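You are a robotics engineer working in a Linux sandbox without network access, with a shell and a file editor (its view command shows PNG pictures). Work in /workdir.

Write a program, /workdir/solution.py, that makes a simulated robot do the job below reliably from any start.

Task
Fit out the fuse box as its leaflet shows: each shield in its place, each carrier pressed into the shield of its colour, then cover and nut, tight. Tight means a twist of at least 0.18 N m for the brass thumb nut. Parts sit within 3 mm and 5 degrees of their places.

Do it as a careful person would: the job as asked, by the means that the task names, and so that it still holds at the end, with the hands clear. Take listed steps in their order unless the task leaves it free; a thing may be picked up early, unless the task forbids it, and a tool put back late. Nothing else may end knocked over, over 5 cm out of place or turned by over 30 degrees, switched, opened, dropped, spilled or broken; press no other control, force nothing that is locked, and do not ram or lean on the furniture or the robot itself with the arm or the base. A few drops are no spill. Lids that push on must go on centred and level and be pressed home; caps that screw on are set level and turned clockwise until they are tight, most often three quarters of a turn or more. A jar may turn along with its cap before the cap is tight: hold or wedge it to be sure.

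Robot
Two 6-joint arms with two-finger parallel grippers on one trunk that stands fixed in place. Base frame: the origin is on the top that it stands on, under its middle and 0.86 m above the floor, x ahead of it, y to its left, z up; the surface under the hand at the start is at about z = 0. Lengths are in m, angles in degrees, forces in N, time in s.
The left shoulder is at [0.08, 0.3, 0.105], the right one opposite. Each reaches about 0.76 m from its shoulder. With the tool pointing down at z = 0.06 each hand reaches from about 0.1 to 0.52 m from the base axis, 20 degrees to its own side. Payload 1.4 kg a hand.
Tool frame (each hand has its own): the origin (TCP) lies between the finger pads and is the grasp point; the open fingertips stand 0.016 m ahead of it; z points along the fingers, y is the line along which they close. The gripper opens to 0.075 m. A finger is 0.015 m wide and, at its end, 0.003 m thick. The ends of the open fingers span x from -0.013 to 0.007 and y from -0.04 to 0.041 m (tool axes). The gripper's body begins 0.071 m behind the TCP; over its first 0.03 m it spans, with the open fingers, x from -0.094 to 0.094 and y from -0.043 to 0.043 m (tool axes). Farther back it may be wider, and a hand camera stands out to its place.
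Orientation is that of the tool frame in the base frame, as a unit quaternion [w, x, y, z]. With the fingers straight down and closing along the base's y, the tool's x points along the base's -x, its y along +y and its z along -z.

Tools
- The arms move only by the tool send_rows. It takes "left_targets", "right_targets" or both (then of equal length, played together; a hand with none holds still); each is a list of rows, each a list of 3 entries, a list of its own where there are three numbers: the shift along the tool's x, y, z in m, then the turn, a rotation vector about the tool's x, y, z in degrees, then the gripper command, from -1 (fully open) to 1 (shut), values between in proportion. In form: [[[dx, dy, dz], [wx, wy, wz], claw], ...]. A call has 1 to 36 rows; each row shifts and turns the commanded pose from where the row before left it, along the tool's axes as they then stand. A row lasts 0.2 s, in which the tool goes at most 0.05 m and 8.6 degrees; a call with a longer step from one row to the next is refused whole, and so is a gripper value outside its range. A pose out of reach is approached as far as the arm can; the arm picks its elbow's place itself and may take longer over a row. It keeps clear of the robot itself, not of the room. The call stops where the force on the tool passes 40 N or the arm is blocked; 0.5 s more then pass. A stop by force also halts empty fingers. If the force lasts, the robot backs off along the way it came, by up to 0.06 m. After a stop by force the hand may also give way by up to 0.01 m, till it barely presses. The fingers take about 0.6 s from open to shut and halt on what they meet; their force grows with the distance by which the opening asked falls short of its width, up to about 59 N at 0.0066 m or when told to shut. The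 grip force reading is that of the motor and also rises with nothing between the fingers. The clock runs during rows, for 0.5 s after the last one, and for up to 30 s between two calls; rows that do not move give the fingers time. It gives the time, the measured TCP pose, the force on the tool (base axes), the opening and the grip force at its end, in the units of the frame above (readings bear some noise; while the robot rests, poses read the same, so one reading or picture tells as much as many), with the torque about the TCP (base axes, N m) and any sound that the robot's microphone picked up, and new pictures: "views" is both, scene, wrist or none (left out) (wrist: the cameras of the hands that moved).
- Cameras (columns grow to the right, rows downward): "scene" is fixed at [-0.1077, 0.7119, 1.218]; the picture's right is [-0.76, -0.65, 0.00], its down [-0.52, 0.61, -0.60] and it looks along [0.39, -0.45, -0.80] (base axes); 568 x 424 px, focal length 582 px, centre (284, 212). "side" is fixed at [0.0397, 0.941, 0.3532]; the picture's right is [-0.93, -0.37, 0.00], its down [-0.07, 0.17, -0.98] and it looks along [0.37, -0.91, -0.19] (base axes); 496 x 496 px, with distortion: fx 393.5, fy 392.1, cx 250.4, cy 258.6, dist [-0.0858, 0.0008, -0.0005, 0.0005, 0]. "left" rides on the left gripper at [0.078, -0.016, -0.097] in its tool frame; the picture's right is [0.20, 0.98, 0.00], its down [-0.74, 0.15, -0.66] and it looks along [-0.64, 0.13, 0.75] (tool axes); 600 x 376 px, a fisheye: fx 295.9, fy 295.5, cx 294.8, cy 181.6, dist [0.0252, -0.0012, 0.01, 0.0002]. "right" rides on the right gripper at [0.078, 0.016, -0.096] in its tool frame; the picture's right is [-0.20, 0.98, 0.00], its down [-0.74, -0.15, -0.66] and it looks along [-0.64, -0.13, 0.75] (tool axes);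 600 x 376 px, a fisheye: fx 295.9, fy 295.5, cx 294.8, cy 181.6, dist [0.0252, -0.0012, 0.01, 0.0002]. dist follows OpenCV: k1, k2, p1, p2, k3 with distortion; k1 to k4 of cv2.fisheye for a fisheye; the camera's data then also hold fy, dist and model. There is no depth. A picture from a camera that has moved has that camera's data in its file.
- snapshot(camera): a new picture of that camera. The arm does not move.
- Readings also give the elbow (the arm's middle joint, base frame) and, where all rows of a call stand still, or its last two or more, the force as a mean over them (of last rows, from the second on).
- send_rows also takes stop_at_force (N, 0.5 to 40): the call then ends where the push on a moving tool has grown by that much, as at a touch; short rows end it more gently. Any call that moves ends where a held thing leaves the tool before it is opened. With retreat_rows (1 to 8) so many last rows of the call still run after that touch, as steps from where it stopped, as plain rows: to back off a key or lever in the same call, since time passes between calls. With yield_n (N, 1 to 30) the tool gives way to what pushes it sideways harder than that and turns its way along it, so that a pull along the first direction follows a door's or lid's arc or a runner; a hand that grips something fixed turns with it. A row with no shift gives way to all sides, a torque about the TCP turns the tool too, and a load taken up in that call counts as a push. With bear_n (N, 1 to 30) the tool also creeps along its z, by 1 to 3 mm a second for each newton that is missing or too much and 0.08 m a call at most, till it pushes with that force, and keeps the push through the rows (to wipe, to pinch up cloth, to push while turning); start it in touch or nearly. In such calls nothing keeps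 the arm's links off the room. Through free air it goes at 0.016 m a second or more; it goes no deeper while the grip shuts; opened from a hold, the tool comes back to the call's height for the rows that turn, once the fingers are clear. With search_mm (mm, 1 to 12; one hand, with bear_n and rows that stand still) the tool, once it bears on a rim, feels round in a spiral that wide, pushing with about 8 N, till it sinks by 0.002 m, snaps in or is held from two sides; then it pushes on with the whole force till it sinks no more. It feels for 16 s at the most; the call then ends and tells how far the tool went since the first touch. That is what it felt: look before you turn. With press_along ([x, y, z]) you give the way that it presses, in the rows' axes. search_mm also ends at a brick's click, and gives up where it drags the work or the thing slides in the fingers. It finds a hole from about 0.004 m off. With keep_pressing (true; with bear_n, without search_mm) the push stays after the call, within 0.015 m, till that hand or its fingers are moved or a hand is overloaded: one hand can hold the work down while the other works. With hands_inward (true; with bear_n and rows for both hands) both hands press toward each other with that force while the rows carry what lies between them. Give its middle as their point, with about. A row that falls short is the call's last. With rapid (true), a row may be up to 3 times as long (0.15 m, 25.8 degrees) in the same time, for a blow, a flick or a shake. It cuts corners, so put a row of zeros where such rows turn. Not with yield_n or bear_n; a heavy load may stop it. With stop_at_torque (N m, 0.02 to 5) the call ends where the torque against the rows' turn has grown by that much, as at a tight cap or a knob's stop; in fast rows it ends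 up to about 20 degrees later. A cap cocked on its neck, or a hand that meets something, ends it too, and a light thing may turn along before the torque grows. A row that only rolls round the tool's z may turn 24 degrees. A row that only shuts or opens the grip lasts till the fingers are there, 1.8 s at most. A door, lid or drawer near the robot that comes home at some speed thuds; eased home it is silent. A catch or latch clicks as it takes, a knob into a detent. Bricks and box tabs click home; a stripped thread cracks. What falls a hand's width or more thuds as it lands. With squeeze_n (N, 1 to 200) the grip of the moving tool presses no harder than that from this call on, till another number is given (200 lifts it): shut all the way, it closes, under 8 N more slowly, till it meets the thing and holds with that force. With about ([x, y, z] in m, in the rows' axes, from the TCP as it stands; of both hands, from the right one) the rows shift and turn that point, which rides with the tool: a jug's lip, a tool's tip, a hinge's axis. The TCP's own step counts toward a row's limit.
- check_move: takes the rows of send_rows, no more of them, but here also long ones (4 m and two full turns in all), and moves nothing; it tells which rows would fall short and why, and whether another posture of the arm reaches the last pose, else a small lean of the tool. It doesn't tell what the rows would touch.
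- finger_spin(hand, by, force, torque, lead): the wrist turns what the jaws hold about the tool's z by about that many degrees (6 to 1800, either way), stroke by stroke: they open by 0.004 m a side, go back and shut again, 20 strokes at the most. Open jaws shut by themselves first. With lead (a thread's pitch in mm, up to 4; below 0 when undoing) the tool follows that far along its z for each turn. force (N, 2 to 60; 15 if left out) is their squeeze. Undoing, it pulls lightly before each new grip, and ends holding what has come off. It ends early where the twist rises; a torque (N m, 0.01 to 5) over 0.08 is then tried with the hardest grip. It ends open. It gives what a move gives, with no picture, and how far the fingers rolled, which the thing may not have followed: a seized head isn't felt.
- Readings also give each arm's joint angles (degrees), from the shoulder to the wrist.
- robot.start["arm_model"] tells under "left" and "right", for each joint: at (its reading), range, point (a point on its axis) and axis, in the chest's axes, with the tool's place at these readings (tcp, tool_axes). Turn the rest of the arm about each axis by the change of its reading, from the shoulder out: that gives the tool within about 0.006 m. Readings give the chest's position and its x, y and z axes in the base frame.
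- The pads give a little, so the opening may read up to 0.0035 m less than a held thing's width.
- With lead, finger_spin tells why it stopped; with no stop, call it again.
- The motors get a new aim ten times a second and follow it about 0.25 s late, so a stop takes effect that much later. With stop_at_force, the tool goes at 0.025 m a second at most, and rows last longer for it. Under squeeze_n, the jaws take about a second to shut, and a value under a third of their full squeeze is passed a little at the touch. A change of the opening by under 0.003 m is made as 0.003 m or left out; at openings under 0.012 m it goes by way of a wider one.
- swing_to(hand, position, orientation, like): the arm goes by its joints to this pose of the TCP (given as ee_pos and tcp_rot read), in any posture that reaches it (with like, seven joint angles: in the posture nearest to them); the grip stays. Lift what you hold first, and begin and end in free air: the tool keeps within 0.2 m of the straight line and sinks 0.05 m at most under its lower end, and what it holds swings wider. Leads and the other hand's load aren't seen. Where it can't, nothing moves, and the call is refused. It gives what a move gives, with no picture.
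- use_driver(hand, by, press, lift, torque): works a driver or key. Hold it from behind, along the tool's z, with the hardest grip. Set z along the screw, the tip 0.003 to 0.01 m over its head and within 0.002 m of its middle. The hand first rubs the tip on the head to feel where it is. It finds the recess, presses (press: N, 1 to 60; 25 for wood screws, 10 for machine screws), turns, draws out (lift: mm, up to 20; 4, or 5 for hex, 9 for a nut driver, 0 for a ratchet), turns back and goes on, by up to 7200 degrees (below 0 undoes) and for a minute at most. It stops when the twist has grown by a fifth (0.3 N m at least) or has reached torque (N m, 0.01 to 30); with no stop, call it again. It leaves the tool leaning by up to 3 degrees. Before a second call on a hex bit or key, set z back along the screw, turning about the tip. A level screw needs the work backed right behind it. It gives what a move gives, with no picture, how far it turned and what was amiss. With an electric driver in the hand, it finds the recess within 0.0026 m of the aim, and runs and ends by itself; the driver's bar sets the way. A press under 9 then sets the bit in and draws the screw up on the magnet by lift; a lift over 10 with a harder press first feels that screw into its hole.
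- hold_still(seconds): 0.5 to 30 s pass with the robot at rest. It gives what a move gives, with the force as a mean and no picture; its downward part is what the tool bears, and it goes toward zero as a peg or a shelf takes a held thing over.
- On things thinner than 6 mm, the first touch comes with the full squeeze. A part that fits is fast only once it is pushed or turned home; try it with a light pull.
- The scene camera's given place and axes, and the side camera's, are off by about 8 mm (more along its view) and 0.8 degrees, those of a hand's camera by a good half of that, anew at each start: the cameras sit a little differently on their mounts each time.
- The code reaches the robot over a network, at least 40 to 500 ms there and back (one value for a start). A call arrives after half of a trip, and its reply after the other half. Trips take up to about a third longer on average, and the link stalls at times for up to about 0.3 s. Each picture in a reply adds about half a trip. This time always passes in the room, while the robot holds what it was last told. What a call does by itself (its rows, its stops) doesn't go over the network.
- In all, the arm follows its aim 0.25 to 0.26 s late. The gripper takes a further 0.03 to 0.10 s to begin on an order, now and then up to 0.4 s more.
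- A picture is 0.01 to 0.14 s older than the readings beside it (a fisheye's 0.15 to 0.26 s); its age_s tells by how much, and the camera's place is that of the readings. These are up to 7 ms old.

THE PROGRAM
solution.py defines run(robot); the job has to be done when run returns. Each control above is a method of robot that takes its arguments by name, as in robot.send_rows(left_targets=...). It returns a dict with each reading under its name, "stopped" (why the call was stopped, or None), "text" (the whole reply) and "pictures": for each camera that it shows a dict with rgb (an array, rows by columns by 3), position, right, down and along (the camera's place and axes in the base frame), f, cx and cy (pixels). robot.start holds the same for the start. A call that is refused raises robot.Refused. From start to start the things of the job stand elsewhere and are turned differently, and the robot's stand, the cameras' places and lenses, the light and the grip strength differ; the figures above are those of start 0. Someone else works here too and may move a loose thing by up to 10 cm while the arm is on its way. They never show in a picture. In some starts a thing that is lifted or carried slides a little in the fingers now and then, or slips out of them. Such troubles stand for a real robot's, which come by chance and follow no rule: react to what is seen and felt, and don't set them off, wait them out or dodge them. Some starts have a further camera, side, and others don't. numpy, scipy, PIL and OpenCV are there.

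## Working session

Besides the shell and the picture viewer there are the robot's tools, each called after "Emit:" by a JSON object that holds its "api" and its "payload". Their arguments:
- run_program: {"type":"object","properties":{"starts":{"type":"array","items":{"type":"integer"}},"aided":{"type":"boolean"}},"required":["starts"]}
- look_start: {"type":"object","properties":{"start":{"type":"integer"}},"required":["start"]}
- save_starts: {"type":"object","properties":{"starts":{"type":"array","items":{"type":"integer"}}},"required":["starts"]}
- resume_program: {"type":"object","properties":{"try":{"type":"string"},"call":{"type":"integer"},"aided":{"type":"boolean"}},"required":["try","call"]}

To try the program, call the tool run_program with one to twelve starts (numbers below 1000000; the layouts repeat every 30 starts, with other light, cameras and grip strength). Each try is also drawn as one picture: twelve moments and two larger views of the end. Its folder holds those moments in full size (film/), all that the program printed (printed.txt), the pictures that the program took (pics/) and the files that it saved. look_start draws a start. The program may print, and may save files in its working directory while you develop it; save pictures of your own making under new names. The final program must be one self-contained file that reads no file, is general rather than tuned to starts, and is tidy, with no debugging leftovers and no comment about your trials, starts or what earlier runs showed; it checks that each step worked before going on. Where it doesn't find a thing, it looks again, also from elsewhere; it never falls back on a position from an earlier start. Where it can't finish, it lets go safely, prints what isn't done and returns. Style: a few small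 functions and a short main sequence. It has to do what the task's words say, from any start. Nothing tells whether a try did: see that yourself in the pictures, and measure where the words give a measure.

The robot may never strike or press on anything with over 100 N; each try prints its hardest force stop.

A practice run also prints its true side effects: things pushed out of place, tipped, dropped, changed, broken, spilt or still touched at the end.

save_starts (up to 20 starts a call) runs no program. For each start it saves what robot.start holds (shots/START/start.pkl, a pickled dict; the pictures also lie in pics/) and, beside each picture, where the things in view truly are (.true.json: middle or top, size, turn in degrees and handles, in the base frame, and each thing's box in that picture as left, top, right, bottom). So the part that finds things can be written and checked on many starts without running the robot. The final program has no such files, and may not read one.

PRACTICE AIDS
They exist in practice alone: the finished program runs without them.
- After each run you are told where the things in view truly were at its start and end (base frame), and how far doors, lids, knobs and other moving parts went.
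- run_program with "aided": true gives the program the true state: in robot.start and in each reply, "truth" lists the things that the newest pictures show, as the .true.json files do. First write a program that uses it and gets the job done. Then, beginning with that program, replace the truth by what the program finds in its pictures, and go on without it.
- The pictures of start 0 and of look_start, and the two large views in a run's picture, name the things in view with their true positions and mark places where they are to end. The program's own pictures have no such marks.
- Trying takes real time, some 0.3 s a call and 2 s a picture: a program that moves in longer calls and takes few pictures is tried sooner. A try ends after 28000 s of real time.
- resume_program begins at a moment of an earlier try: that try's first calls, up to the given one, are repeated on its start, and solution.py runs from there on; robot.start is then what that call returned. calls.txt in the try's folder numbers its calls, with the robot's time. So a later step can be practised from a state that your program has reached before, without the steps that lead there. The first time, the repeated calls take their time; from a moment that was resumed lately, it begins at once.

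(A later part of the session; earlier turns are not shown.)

```bash
cd /workdir; ls runs | tail -30; grep -n "stroke\|AMISS\|find\|set \|pull" runs/029_start202/notes.txt | tail -50
```

```text
027_start185
027_start186
027_start187
027_start188
027_start189
027_start190
027_start191
028_start182
029_start192
029_start193
029_start194
029_start195
029_start196
029_start197
029_start198
029_start199
029_start200
029_start201
029_start202
029_start203
030_start204
030_start205
030_start206
030_start207
030_start208
030_start209
030_start210
030_start211
030_start212
030_start213
592:[652]    stroke 3.5 0.32 False [-0.01, 0.0, 0.06] [ 0.9 -0.1 -5.9] -44 None TRUE [   0.     0.6    3.5 -116.     0. ]
595:[658]    stroke 2.7 0.32 False [0.19, 0.21, 0.07] [ 2.2 -1.8 -4.6] -45 None TRUE [ 0.   0.6  3.5 63.   0. ]
598:[664]    stroke 2.2 0.32 False [-0.14, -0.03, 0.05] [ 1.7  0.3 -6.1] -44 None TRUE [   0.     0.6    2.5 -116.     0. ]
601:[670]    stroke 2.4 0.32 False [-0.11, 0.09, 0.05] [ 3.6 -1.1 -8. ] -44 None TRUE [ 0.1 -0.4  2.5 64.   0. ]
604:[676]    stroke 3.5 0.32 False [0.18, -0.08, 0.05] [ 3.  -2.4 -9.8] -45 None TRUE [  -0.1   -0.4    2.5 -115.     1. ]
607:[680] AMISS the nut is not where it should be
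608:[682] find base left []
609:[684] find base left []
610:[686] find base left []
611:[688] find base left []
612:[691] find base right []
613:[694] find base left []
614:[697] find base right []
615:[700] find base left []
616:[702] find base left []
617:[704] find base left []
619:[705] AMISS the left arm was stopped on its way
620:[707] find base left []
621:[709] find base left []
622:[711] find base left []
623:[713] find base left []
624:[716] find base right []
625:[719] find base left []
626:[722] find base right []
627:[725] find base left []
628:[727] find base left []
629:[729] find base left []
630:[732] find base right []
631:[734] find base right []
632:[736] find base right []
633:[738] find base right []
634:[740] find base right []
635:[742] find base right []
636:[744] find base right []
637:[747] find base left []
638:[749] find base left []
639:[751] find base left []
640:[754] find base right []
641:[757] find base left []
642:[760] find base right []
643:[763] find base left []
644:[765] find base left []
645:[767] find base left []
646:[770] find base right []
647:[772] find base right []
648:[774] find base right []
649:[776] find base right []
650:[778] find base right []
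651:[780] find base right []
652:[782] find base right []
```

```bash
cd /workdir/dev; cat x_drop.py x_nut.py common.py replay.py t50.py crop.py
```

```text
def _drop(bench, arm, goal, rng, n):
    thing = arm.load
    arm.rise(30)
    for other in bench.arms:
        if other is not arm: other.park()
    for lean in range(0, 45, 4):
        poses = arm.plan([arm.raised(p, lean, CLEAR) for p in (arm.pose(), goal)], 35)
        if poses: break
    k = int(np.clip(rng.choice([2, 3, 3, 4, rng.integers(2, len(poses))]), 1, len(poses) - 2))
    rows = arm.rows(poses[:k + 3])
    for row in rows[arm.side + '_targets'][k:]: row[2] = -0.7
    arm.note(arm.robot.send_rows(**rows))
    arm.command = poses[:k + 3][-1]
    thing.pose = arm.pose() @ arm.grasp
    arm.load = None
    arm.opening = OPEN
    arm.rise(10)
    arm.robot.hold_still(seconds=2)
    save_state('drop%d' % n, bench)
    note('DROP', n, thing, thing.pose[:3, 3])
    first = len(REC.log)
    outlooks = sorted(((a, l) for a in bench.arms for l in LOOKOUTS[a.side] + ([(170, 200, 130, -70, 0), (170, 120, 130, 0, 0)] if a.side == 'left' else [])), key=lambda pair: apart(shift(*pair[1][:2]), thing.pose))
    name = (thing.colour + ' fuse carrier') if thing.shape is CARRIER else 'brass thumb nut'
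    found = None
    for count, (a, (x, y, z, yaw, tilt)) in enumerate(outlooks):
        try:
            a.opening = OPEN
            bench.go(a, shift(x, y, z) @ pointing_down(yaw, tilt), exact=False)
        except (Stuck, Amiss): continue
        a.shot()
        for t in REC.log[-1][2].get('truth', []):
            c = 1000 * np.array(t['centre'])
            if t['name'] == name and not any(o is not thing and str(o) == str(thing) and norm(o.pose[:2, 3] - c[:2]) < 6 for o in bench.things): found = t
        if found and count >= 1 or count >= 7: break
    note('TRUTH', n, found)
    if not found: return
    c = 1000 * np.array(found['centre'])
    thing.pose = shift(*c)
    a = bench.left if c[1] > -40 else bench.right
    k = 0
    for yaw in ((-90, 0, 60, -45, -120, 30) if a is bench.left else (0, 90, -60, 45, -30) if c[1] > -190 else (0, 40, -40, 20)):
        pose = flat(c[0], c[1], 122, yaw) @ shift(x=-35) @ pointing_down()
        pose[0, 3] = np.clip(pose[0, 3], 150, 400); pose[1, 3] = np.clip(pose[1, 3], bench.right.parking[1, 3] + 20, 310)
        try:
            bench.go(a, pose, exact=False)
        except (Stuck, Amiss): continue
        a.shot(); k += 1
        note('CLOSE', n)
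        if k == 3: break


def run(robot):
    rng = np.random.default_rng(int(_os.getcwd().split('start')[-1]))
    bench = Bench(robot)
    bench.look_round()
    save_state('survey', bench)
    shields = []
    for way, (colour, x) in enumerate(WAYS, 1):
        shields.append(bench.claim(SHIELD, colour))
        bench.persist(fit_shield, shields[-1], x)
    save_state('shields', bench)
    n = 0
    blocked = False
    for way in (3, 2, 1, 5, 4, 6, 0):
        try:
            thing = bench.claim(CARRIER, WAYS[way - 1][0]) if way else bench.claim(NUT)
            shield = shields[way - 1]
            luck = rng.random()
            blocked = any(t.shape is CARRIER and t not in bench.base.parts and apart(t.pose, shields[5].pose) < 60 for t in bench.things)
            if way in (3, 2) and luck < 0.35 and not blocked:
                bench.persist(fit_carrier, thing, shield)
                continue
            n += 1
            if not way:
                bench.take(bench.right, thing, bench.spots[1])
                _drop(bench, bench.right, shift(230, -20, 130) @ pointing_down(60), rng, n)
            elif rng.random() < 0.4 or blocked:
                bench.take(bench.right, thing, shields[5].pose)
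                _drop(bench, bench.right, shields[5].pose @ shift(z=30) @ inv(bench.right.grasp), rng, n)
            else:
                bench.fetch(thing, shield.pose)
                _drop(bench, bench.left, shield.pose @ shift(z=30) @ inv(bench.left.grasp), rng, n)
        except (Amiss, Stuck, robot.Refused) as trouble:
            note('FAILED', trouble)
            for arm in bench.arms:
                if arm.load:
                    arm.load = None; arm.grip(OPEN)
                try: arm.rise(30)
                except Exception: pass

def run(robot):
    bench = load_state('025_start163/cover', robot)
    try:
        bench.persist(fit_nut, bench.claim(NUT))
        print('done')
    except (Amiss, Stuck, robot.Refused) as trouble:
        print(f"Stopped: {trouble}.")
    bench.withdraw()
import sys,time,sol
from sol import *
from replay import *
NAMES={S:S.name for S in SHAPES}
np.set_printoptions(precision=1,suppress=True,linewidth=200)
def true_things(L,upto=None):
    d={}
    for _,_,r in L[:upto]:
        for x in r.get('truth',[]):
            for S,n in NAMES.items():
                if x['name'].split()[-1]==n:
                    T=flat(x['centre'][0]*1000,x['centre'][1]*1000,S.floors[0],x['yaw'])@shift(y=13.5*(S is BASE))
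                    d.setdefault((x['name'],round(x['centre'][0],2),round(x['centre'][1],2)),Thing(S,x['name'].split()[0] if S in(SHIELD,CARRIER) else '',T))
    return list(d.values())
def survey_shots(run):
    R=Replay(run);arms=[Arm(R,'left'),Arm(R,'right')];out=[]
    for arm in arms:
        shots=[]
        for n,k,r in R.L[1:]:
            if arm.side in r['pictures'] and n=='send_rows' and len(shots)<7:
                r=arm.note(with_rgb(r));shots.append((r['pictures'][arm.side],arm.angles))
        arm.m0=arm.mount;arm.find_fingers(shots);out+=[(arm,s) for s in shots]
    return R,arms,out
def load_state(path,robot=None):
    class U(pickle.Unpickler):
        def persistent_load(s,k):
            return robot if k=='robot' else getattr(sol,k[6:]) if k.startswith('class ') else {n:S for S,n in NAMES.items()}[k]
    return U(open('/workdir/runs/'+path+'.state','rb')).load()
def shots_of(run,b,first=29):
    """(call, arm, picture, reply) for each picture; the arm is updated to that call"""
    for i,(n,k,r) in enumerate(load_log(run)):
        for a in b.arms:
            if i>=first and a.side+'_ee_pos' in r:
                if a.side in r['pictures']:
                    a.angles=a.zero;a.note(r);yield i,a,with_rgb(r)['pictures'][a.side],r
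import pickle,cv2,os,numpy as np
class End(Exception): pass
def load_log(run):
    d=f'/workdir/runs/{run}';L=pickle.load(open(d+'/log.pkl','rb'))
    files=sorted(f for f in os.listdir(d+'/pics') if f.endswith('.png') and not f.startswith('000'))
    k=len(files)-sum(len(r['pictures']) for _,_,r in L[1:])
    for name,kw,r in L[1:]:
        for c in sorted(r['pictures']):
            assert files[k].endswith(c+'.png'),(files[k],c)
            r['pictures'][c]['file']=f'{d}/pics/{files[k]}';k+=1
    return L
def with_rgb(r):
    r=dict(r);r['pictures']={c:({**p,'rgb':cv2.imread(p['file'])[...,::-1].copy()} if 'file' in p else p) for c,p in r['pictures'].items()};return r
class Replay:
    Refused=End
    def __init__(s,run): s.L=load_log(run);s.start=s.L[0][2];s.k=0
    def __getattr__(s,name):
        def call(**k):
            s.k+=1
            if s.k>=len(s.L): raise End('log ended')
            n,kw,r=s.L[s.k]
            if n!=name or set(kw)!=set(k): raise End(f'call {s.k}: {n} {list(kw)} in the log, {name} {list(k)} now')
            return with_rgb(r)
        return call
def draw(view,items,z=2,g=0.7):
    im=cv2.resize((255*(view.rgb.clip(0,255)/255.)**g).astype(np.uint8),None,fx=z,fy=z,interpolation=cv2.INTER_CUBIC)
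    for it in items:
        S,T=it[:2];px=view.outline(S,T)[1]
        for u in (px+0.5)*z-0.5: cv2.circle(im,tuple(np.rint(u*16).astype(int)),int(5*z+3),(0,255,0),-1,cv2.LINE_AA,4)
        if len(it)>2 and len(px): cv2.putText(im,it[2],tuple((px.min(0)*z).astype(int)),0,0.45,(255,0,255),1)
    return im
def sheet(ims,cols,out='/workdir/dev/t.png'):
    H=max(a.shape[0] for a in ims);W=max(a.shape[1] for a in ims);S=np.zeros((-(-len(ims)//cols)*H,cols*W,3),np.uint8)
    for k,a in enumerate(ims): S[k//cols*H:k//cols*H+a.shape[0],k%cols*W:k%cols*W+a.shape[1]]=a
    cv2.imwrite(out,S[...,::-1])
from common import *
import sys
ims=[]
for a in sys.argv[2:]:
    r,ks=a.split(':');L=load_log(r.replace('_','_start'))
    for k in map(int,ks.split(',')):
        i=min((i for i in range(1,len(L)) if L[i][2]['pictures']),key=lambda i:abs(i-k))
        for c,p in L[i][2]['pictures'].items():
            im=cv2.imread(p['file'])[...,::-1].copy();cv2.putText(im,f'{r} {i} {c}',(3,15),0,.5,(255,0,255),1);ims.append(im)
sheet(ims,int(sys.argv[1]))
# crop.py cols x0 y0 w h scale run:call ...
import cv2,numpy as np,sys,glob
c,x,y,w,h=map(int,sys.argv[1:6]);s=float(sys.argv[6]);ims=[]
for a in sys.argv[7:]:
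    r,ks=a.split(':');r=glob.glob('/workdir/runs/'+r.replace('_','_start'))[0]
    for k in ks.split(','):
        g=sorted(glob.glob(f'{r}/v*.jpg'),key=lambda f:abs(int(f.split('/v')[-1][:-4])-int(k)))[0]
        im=cv2.resize(cv2.imread(g)[y:y+h,x:x+w],None,fx=s,fy=s,interpolation=cv2.INTER_AREA);cv2.putText(im,g.split('start')[-1][:-4],(3,15),0,.5,(0,0,255),1);ims.append(im)
while len(ims)%c: ims.append(0*ims[0])
cv2.imwrite('/workdir/dev/t.png',np.vstack([np.hstack(ims[i:i+c]) for i in range(0,len(ims),c)]))
```

```bash
cd /workdir; for r in runs/030_*; do echo $r; grep -h "DROP\|TRUTH\|FAILED" $r/notes.txt | python3 -c "
import sys,re,ast
for l in sys.stdin:
    if 'TRUTH' in l:
        h,t=l.split('TRUTH');n,d=t.strip().split(' ',1);d=ast.literal_eval(d)
        print('    ->',h,None if d is None else ([round(1000*x) for x in d['centre']],d.get('yaw'),d.get('tilt'),[round(1000*x) for x in d['foot_top_z']]))
    else: print(' ',l.strip(),end='')
"; done; grep -h TRUTH runs/030_start204/notes.txt | head -1
```

```text
runs/030_start204
  [216] DROP 1 white carrier [301.1 226.1  99.9]    -> [220]  ([352, -234, 29], -94.0, 0, [5, 52])
  [300] DROP 2 red carrier [ 344.3 -144.   103.1]    -> [304]  ([436, -185, 29], -94.0, 0, [5, 52])
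  [349] DROP 3 red carrier [303.5 138.1  99.1]    -> [353]  ([311, 150, 60], -88.0, 90, [48, 72])
  [375] DROP 4 blue carrier [ 270.8 -142.2  101.8]    -> [379]  ([276, -173, 29], -94.0, 0, [5, 52])
  [400] DROP 5 white carrier [ 336.  -165.7  101.2]    -> [404]  ([358, -215, 32], -94.0, 74, [14, 50])
  [420] FAILED the fingers did not close well on the nutruns/030_start205
  [211] DROP 1 white carrier [237.9 -20.2 103.9]    -> [216]  ([324, -226, 29], -91.0, 0, [5, 52])
  [306] DROP 2 red carrier [ 300.2 -100.   102.6]    -> [310]  ([405, -173, 29], -91.0, 0, [5, 52])
  [331] DROP 3 red carrier [228.5 115.1 104.8]    -> [336]  ([338, 98, 12], -162.0, 90, [0, 24])
  [382] DROP 4 blue carrier [221.1 173.  101.4]    -> [386]  ([360, 67, 24], -86.0, 180, [0, 47])
  [412] FAILED the white carrier is caught on an edge  [432] DROP 6 nut [ 190.8 -156.   102.4]    -> [436]  ([185, -187, 11], -77.0, 0, [4, 18])
runs/030_start206
  [193] DROP 1 white carrier [ 231.9 -141.5  102.4]    -> [197]  ([313, -236, 29], -89.0, 0, [5, 52])
  [266] DROP 2 red carrier [ 283.9 -123.    99.3]    -> [270]  ([380, -180, 29], -90.0, 0, [5, 52])
  [315] DROP 3 red carrier [263.9 126.3  99.1]    -> [319]  ([265, 133, 64], -88.0, 7, [39, 90])
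  [341] DROP 4 blue carrier [242.1 -31.  104.5]    -> [346]  ([122, -116, 19], -108.0, 90, [0, 38])
  [355] FAILED the white carrier is not where it should be  [374] DROP 6 nut [203.1 -96.2 106.2]    -> [378]  ([195, -125, 7], -38.0, 0, [0, 14])
runs/030_start207
  [264] DROP 1 yellow carrier [279.7 163.5 100.8]    -> [268]  ([278, 109, 55], -86.0, 36, [29, 81])
  [290] DROP 2 red carrier [285.3  70.4 103.4]    -> [295]  ([392, -172, 29], -87.0, 0, [5, 52])
  [317] DROP 3 red carrier [ 371.9 -107.2  103.7]    -> [321]  ([290, 45, 25], 90.0, 137, [0, 51])
  [344] DROP 4 blue carrier [252.6 -85.6 100.3]    -> [348]  ([256, -135, 14], 91.0, 95, [0, 28])
  [369] DROP 5 white carrier [ 314.4 -159.8  102.3]    -> [373]  ([314, -234, 29], -88.0, 0, [5, 52])
  [394] DROP 6 nut [ 194.5 -154.5  102.1]    -> [398]  ([182, -192, 11], -79.0, 0, [4, 18])
runs/030_start208
  [220] DROP 1 white carrier [224.7 193.3 100.6]    -> [224]  ([220, 160, 60], 86.0, 90, [48, 72])
  [246] DROP 2 yellow carrier [ 343.8 -132.9  102. ]    -> [250]  ([382, -200, 23], -92.0, 36, [-3, 49])
  [271] DROP 3 red carrier [ 286.3 -107.5  102.2]    -> [275]  ([306, -169, 29], -92.0, 0, [5, 52])
  [296] DROP 4 red carrier [212.7 107.1  99.8]    -> [302]  ([234, 115, 60], -111.0, 90, [48, 72])
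  [325] DROP 5 blue carrier [213.4 108.8 101.8]    -> [331]  ([185, -61, 28], 163.0, 180, [4, 51])
  [352] DROP 6 white carrier [ 290.  -154.   102.4]    -> [356]  ([330, -210, 26], -98.0, 90, [4, 48])
  [377] DROP 7 nut [ 185.5 -141.4  102.8]    -> [381]  ([175, -176, 11], -83.0, 0, [4, 18])
runs/030_start209
  [264] DROP 1 yellow carrier [247.5 181.6  99.8]    -> [268]  ([254, 149, 51], -86.0, 0, [27, 74])
  [290] DROP 2 red carrier [277.8 -38.  102.3]    -> [295]  ([378, -129, 29], -89.0, 0, [5, 52])
  [317] DROP 3 red carrier [344.6 -67.  102.2]    -> [321]  ([384, -149, 35], 91.0, 131, [11, 60])
  [342] DROP 4 blue carrier [ 216.9 -101.5  103. ]    -> [346]  ([219, -135, 29], -89.0, 0, [5, 52])
  [367] DROP 5 white carrier [ 284.2 -116.4  101. ]    -> [371]  ([298, -185, 29], -88.0, 0, [5, 52])
  [387] FAILED the fingers did not close well on the nutruns/030_start210
  [216] DROP 1 white carrier [246.8 177.9 100.1]    -> [220]  ([245, 131, 60], -91.0, 90, [48, 72])
  [242] DROP 2 yellow carrier [ 366.2 -159.5  101.2]    -> [246]  ([395, -221, 29], -86.0, 0, [5, 52])
  [267] DROP 3 red carrier [253.6  61.1 101.1]    -> [271]  ([271, 21, 16], -87.0, 90, [4, 28])
  [294] DROP 4 red carrier [ 361.5 -109.8  100.4]    -> [298]  ([450, -214, 14], -147.0, 95, [0, 28])
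  [319] DROP 5 blue carrier [241.  -68.7 100.2]    -> [323]  ([271, -98, 23], 90.0, 100, [4, 42])
  [344] DROP 6 white carrier [ 300.  -160.4  101. ]    -> [348]  ([346, -302, 24], 98.0, 180, [0, 47])
  [369] DROP 7 nut [ 180.2 -178.2  101. ]    -> [373]  ([217, -193, 11], -107.0, 180, [4, 18])
runs/030_start211
  [193] DROP 1 white carrier [ 242.4 -172.   101.7]    -> [197]  ([336, -230, 29], -86.0, 0, [5, 52])
  [218] DROP 2 yellow carrier [317.3 -48.9 101.7]    -> [223]  ([446, -120, 14], -88.0, 95, [0, 28])
  [269] DROP 3 red carrier [240.5 133.3  99.7]    -> [273]  ([412, -169, 29], -86.0, 0, [5, 52])
  [319] DROP 4 red carrier [241.3 136.5 100.2]    -> [323]  ([265, -29, 16], 112.0, 90, [4, 28])
  [369] DROP 5 blue carrier [238.8 169.1 100.8]    -> [373]  ([253, 102, 51], -84.0, 0, [27, 74])
  [395] DROP 6 white carrier [ 300.7 -142.4  102.7]    -> [399]  ([329, -201, 23], -86.0, 36, [-3, 49])
  [415] FAILED the fingers did not close well on the nutruns/030_start212
  [193] DROP 1 white carrier [ 234.7 -169.3  100.1]    -> [197]  ([210, -210, 23], -88.0, 36, [-3, 49])
  [218] DROP 2 yellow carrier [ 373.1 -204.6  100.7]    -> [222]  ([376, -234, 29], -89.0, 0, [5, 52])
  [267] DROP 3 red carrier [293.7 156.8 101.2]    -> [271]  ([291, 122, 60], 95.0, 90, [48, 72])
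  [293] DROP 4 red carrier [301.6 100.4 106.8]    -> [298]  ([309, 53, 31], -85.0, 88, [6, 57])
  [320] DROP 5 blue carrier [ 228.7 -152.5  100.4]    -> [324]  ([261, -193, 26], -160.0, 90, [4, 48])
  [345] DROP 6 white carrier [ 303.7 -133.4  102.1]    -> [349]  ([364, -213, 39], -82.0, 144, [12, 66])
  [365] FAILED the fingers did not close well on the nutruns/030_start213
  [231] DROP 1 white carrier [233.7 246.5 101.6]    -> [235]  ([316, -183, 29], -89.0, 0, [5, 52])
  [257] DROP 2 yellow carrier [319.9 -20.6 101.2]    -> [262]  ([453, -21, 12], 94.0, 90, [0, 24])
  [284] DROP 3 red carrier [292.6 -46.9 101.1]    -> [289]  ([407, -127, 29], -97.0, 0, [5, 52])
  [298] FAILED the red carrier is not where it should be  [317] DROP 5 blue carrier [232.4 -51.5 102.4]    -> [321]  ([235, -101, 21], -89.0, 43, [-4, 47])
  [365] DROP 6 white carrier [233.5 156.1  99.9]    -> [369]  ([248, 144, 64], -92.0, 1, [40, 88])
  [391] DROP 7 nut [207.3 -71.2 106.3]    -> [395]  ([157, -143, 16], -111.0, 90, [0, 33])
[220] TRUTH 1 {'name': 'white fuse carrier', 'centre': [0.352, -0.234, 0.029], 'size': [0.024, 0.044, 0.047], 'yaw': -94.0, 'tilt': 0, 'foot_top_z': [0.005, 0.052]}
```

```bash
cd /workdir; for r in 204 209 211 212 205 208; do echo $r; grep -A14 "take nut" runs/030_start$r/notes.txt | head -14; done; grep -h "did not close" runs/029*/notes.txt | sort | uniq -c
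```

```text
204
[410] take nut right tilt 15 [ 208.1 -196.6    4. ]
[412]     nut 0.76 38 [ 2.1  0.6  0.  -0.   0.  -0. ]
[413]       gap [ 6.3  0.2 -4.5]
[414]       gap [10.   0.1 -7.4]
[415]     nut 0.63 38 [-1.4  0.1 -0.7  0.  -0.1 -0. ]
[416]       gap [15.1 -0.3 -9.9]
[417]       gap [ 17.5  -0.2 -13.7]
[418] STOPPED right stopped in row 3 (right hand): the force on the tool passed its limit at 46 N (the readings are from 35.7 [ 0.1 -2.6 13.8]
[418]       gap [ 30.4  -1.2 -26.5]
[419]    width 0.0
[420] FAILED the fingers did not close well on the nut
209
[377] take nut right tilt 15 [ 154.  -160.5    4. ]
[379]     nut 0.67 38 [ 1.   1.  -0.6 -0.  -0.  -0. ]
[380]       gap [ 8.6 -0.  -5.2]
[381]       gap [12.1  0.9 -7.8]
[382]     nut 0.65 33 [-2.7 -0.1 -0.5  0.  -0.   0. ]
[383]       gap [ 15.7   0.5 -10.5]
[384]       gap [ 20.3   1.2 -14.8]
[385] STOPPED right stopped in row 2 (right hand): the force on the tool passed its limit at 43 N (the readings are from 35.7 [ 1.3 -2.3 11. ]
[385]       gap [ 27.6   0.  -26.4]
[386]    width 0.0
[387] FAILED the fingers did not close well on the nut
211
[405] take nut right tilt 15 [ 182.5 -212.1    4. ]
[407]     nut 0.98 38 [ 1.8  1.6 -0.  -0.   0.   0. ]
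[408]       gap [-0.5 -0.1 -0.2]
[409]       gap [ 1.3  0.6 -0.8]
[410]     nut 0.89 38 [ 0.3 -0.   0.3  0.  -0.  -0. ]
[411]       gap [ 4.7  1.3 -3.1]
[412]       gap [14.7  3.  -7.5]
[413]       gap [13.9  3.5 -7.4]
[414]    width 19.1
[415] FAILED the fingers did not close well on the nut
212
[355] take nut right tilt 15 [ 163.3 -215.2    4. ]
[357]     nut 0.77 38 [ 0.8  0.9 -0.3 -0.  -0.  -0. ]
[358]       gap [1.1 0.2 0.9]
[359]       gap [ 0.5 -0.7  0.4]
[360]     nut 0.82 38 [ 0.7 -1.   0.3  0.   0.   0. ]
[361]       gap [-0.3  0.4  0.4]
[362]       gap [ 2.7 -1.6 -2.2]
[363]       gap [ 0.5 -2.6 -1.8]
[364]    width 32.5
[365] FAILED the fingers did not close well on the nut
205
[417] take nut right tilt 15 [ 183.5 -190.9    4. ]
[419]     nut 0.85 38 [ 1.2  0.6  0.5  0.   0.  -0. ]
[420]       gap [-0.5 -0.2  0.2]
[421]       gap [ 0.4  0.2 -0. ]
[422]     nut 0.85 38 [ 0.2 -0.5  0.5 -0.   0.   0. ]
[423]       gap [-0.1  0.3 -0.8]
[424]       gap [-0.1  0.1 -0.1]
[425]       gap [ 0.2 -0.5  0.3]
[426]    width 24.1
[432] state drop6 after call 432
[432] DROP 6 nut [ 190.8 -156.   102.4]
[436] TRUTH 6 {'name': 'brass thumb nut', 'centre': [0.185, -0.187, 0.011], 'size': [0.026, 0.025, 0.014], 'yaw': -77.0, 'tilt': 0, 'foot_top_z': [0.004, 0.018]}
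[438] CLOSE 6
[440] CLOSE 6
208
[362] take nut right tilt 15 [ 169. -194.    4.]
[364]     nut 0.67 38 [ 1.3  0.5  0.3  0.   0.  -0. ]
[365]       gap [ 0.1 -0.2 -0.5]
[366]       gap [ 0.4  0.  -0.4]
[367]     nut 0.71 38 [-0.1 -0.4 -0.1 -0.   0.  -0. ]
[368]       gap [ 0.2  0.  -0.5]
[369]       gap [0.  0.5 0.3]
[370]       gap [ 0.7 -0.5 -0.1]
[371]    width 23.9
[377] state drop7 after call 377
[377] DROP 7 nut [ 185.5 -141.4  102.8]
[381] TRUTH 7 {'name': 'brass thumb nut', 'centre': [0.175, -0.176, 0.011], 'size': [0.026, 0.025, 0.014], 'yaw': -83.0, 'tilt': 0, 'foot_top_z': [0.004, 0.018]}
[383] CLOSE 7
[385] CLOSE 7
```

```bash
cd /workdir; grep -h "CLOSE" runs/030_start204/notes.txt runs/030_start208/notes.txt runs/030_start212/notes.txt runs/030_start210/notes.txt | tr '\n' ' '; cd dev; python3 t50.py 3 030_204:355,357,359,406,408,410 030_208:226,252,304,333,358,360
```

```text
[223] CLOSE 1 [225] CLOSE 1 [227] CLOSE 1 [306] CLOSE 2 [308] CLOSE 2 [310] CLOSE 2 [355] CLOSE 3 [357] CLOSE 3 [359] CLOSE 3 [381] CLOSE 4 [383] CLOSE 4 [385] CLOSE 4 [406] CLOSE 5 [408] CLOSE 5 [410] CLOSE 5 [226] CLOSE 1 [228] CLOSE 1 [230] CLOSE 1 [252] CLOSE 2 [254] CLOSE 2 [256] CLOSE 2 [277] CLOSE 3 [279] CLOSE 3 [281] CLOSE 3 [305] CLOSE 4 [307] CLOSE 4 [309] CLOSE 4 [333] CLOSE 5 [335] CLOSE 5 [337] CLOSE 5 [358] CLOSE 6 [360] CLOSE 6 [362] CLOSE 6 [383] CLOSE 7 [385] CLOSE 7 [387] CLOSE 7 [199] CLOSE 1 [201] CLOSE 1 [203] CLOSE 1 [224] CLOSE 2 [226] CLOSE 2 [228] CLOSE 2 [273] CLOSE 3 [275] CLOSE 3 [277] CLOSE 3 [300] CLOSE 4 [302] CLOSE 4 [304] CLOSE 4 [326] CLOSE 5 [328] CLOSE 5 [330] CLOSE 5 [351] CLOSE 6 [353] CLOSE 6 [355] CLOSE 6 [222] CLOSE 1 [224] CLOSE 1 [226] CLOSE 1 [248] CLOSE 2 [250] CLOSE 2 [252] CLOSE 2 [274] CLOSE 3 [276] CLOSE 3 [278] CLOSE 3 [300] CLOSE 4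 [302] CLOSE 4 [304] CLOSE 4 [325] CLOSE 5 [327] CLOSE 5 [329] CLOSE 5 [350] CLOSE 6 [352] CLOSE 6 [354] CLOSE 6 [375] CLOSE 7 [377] CLOSE 7 [379] CLOSE 7 
```

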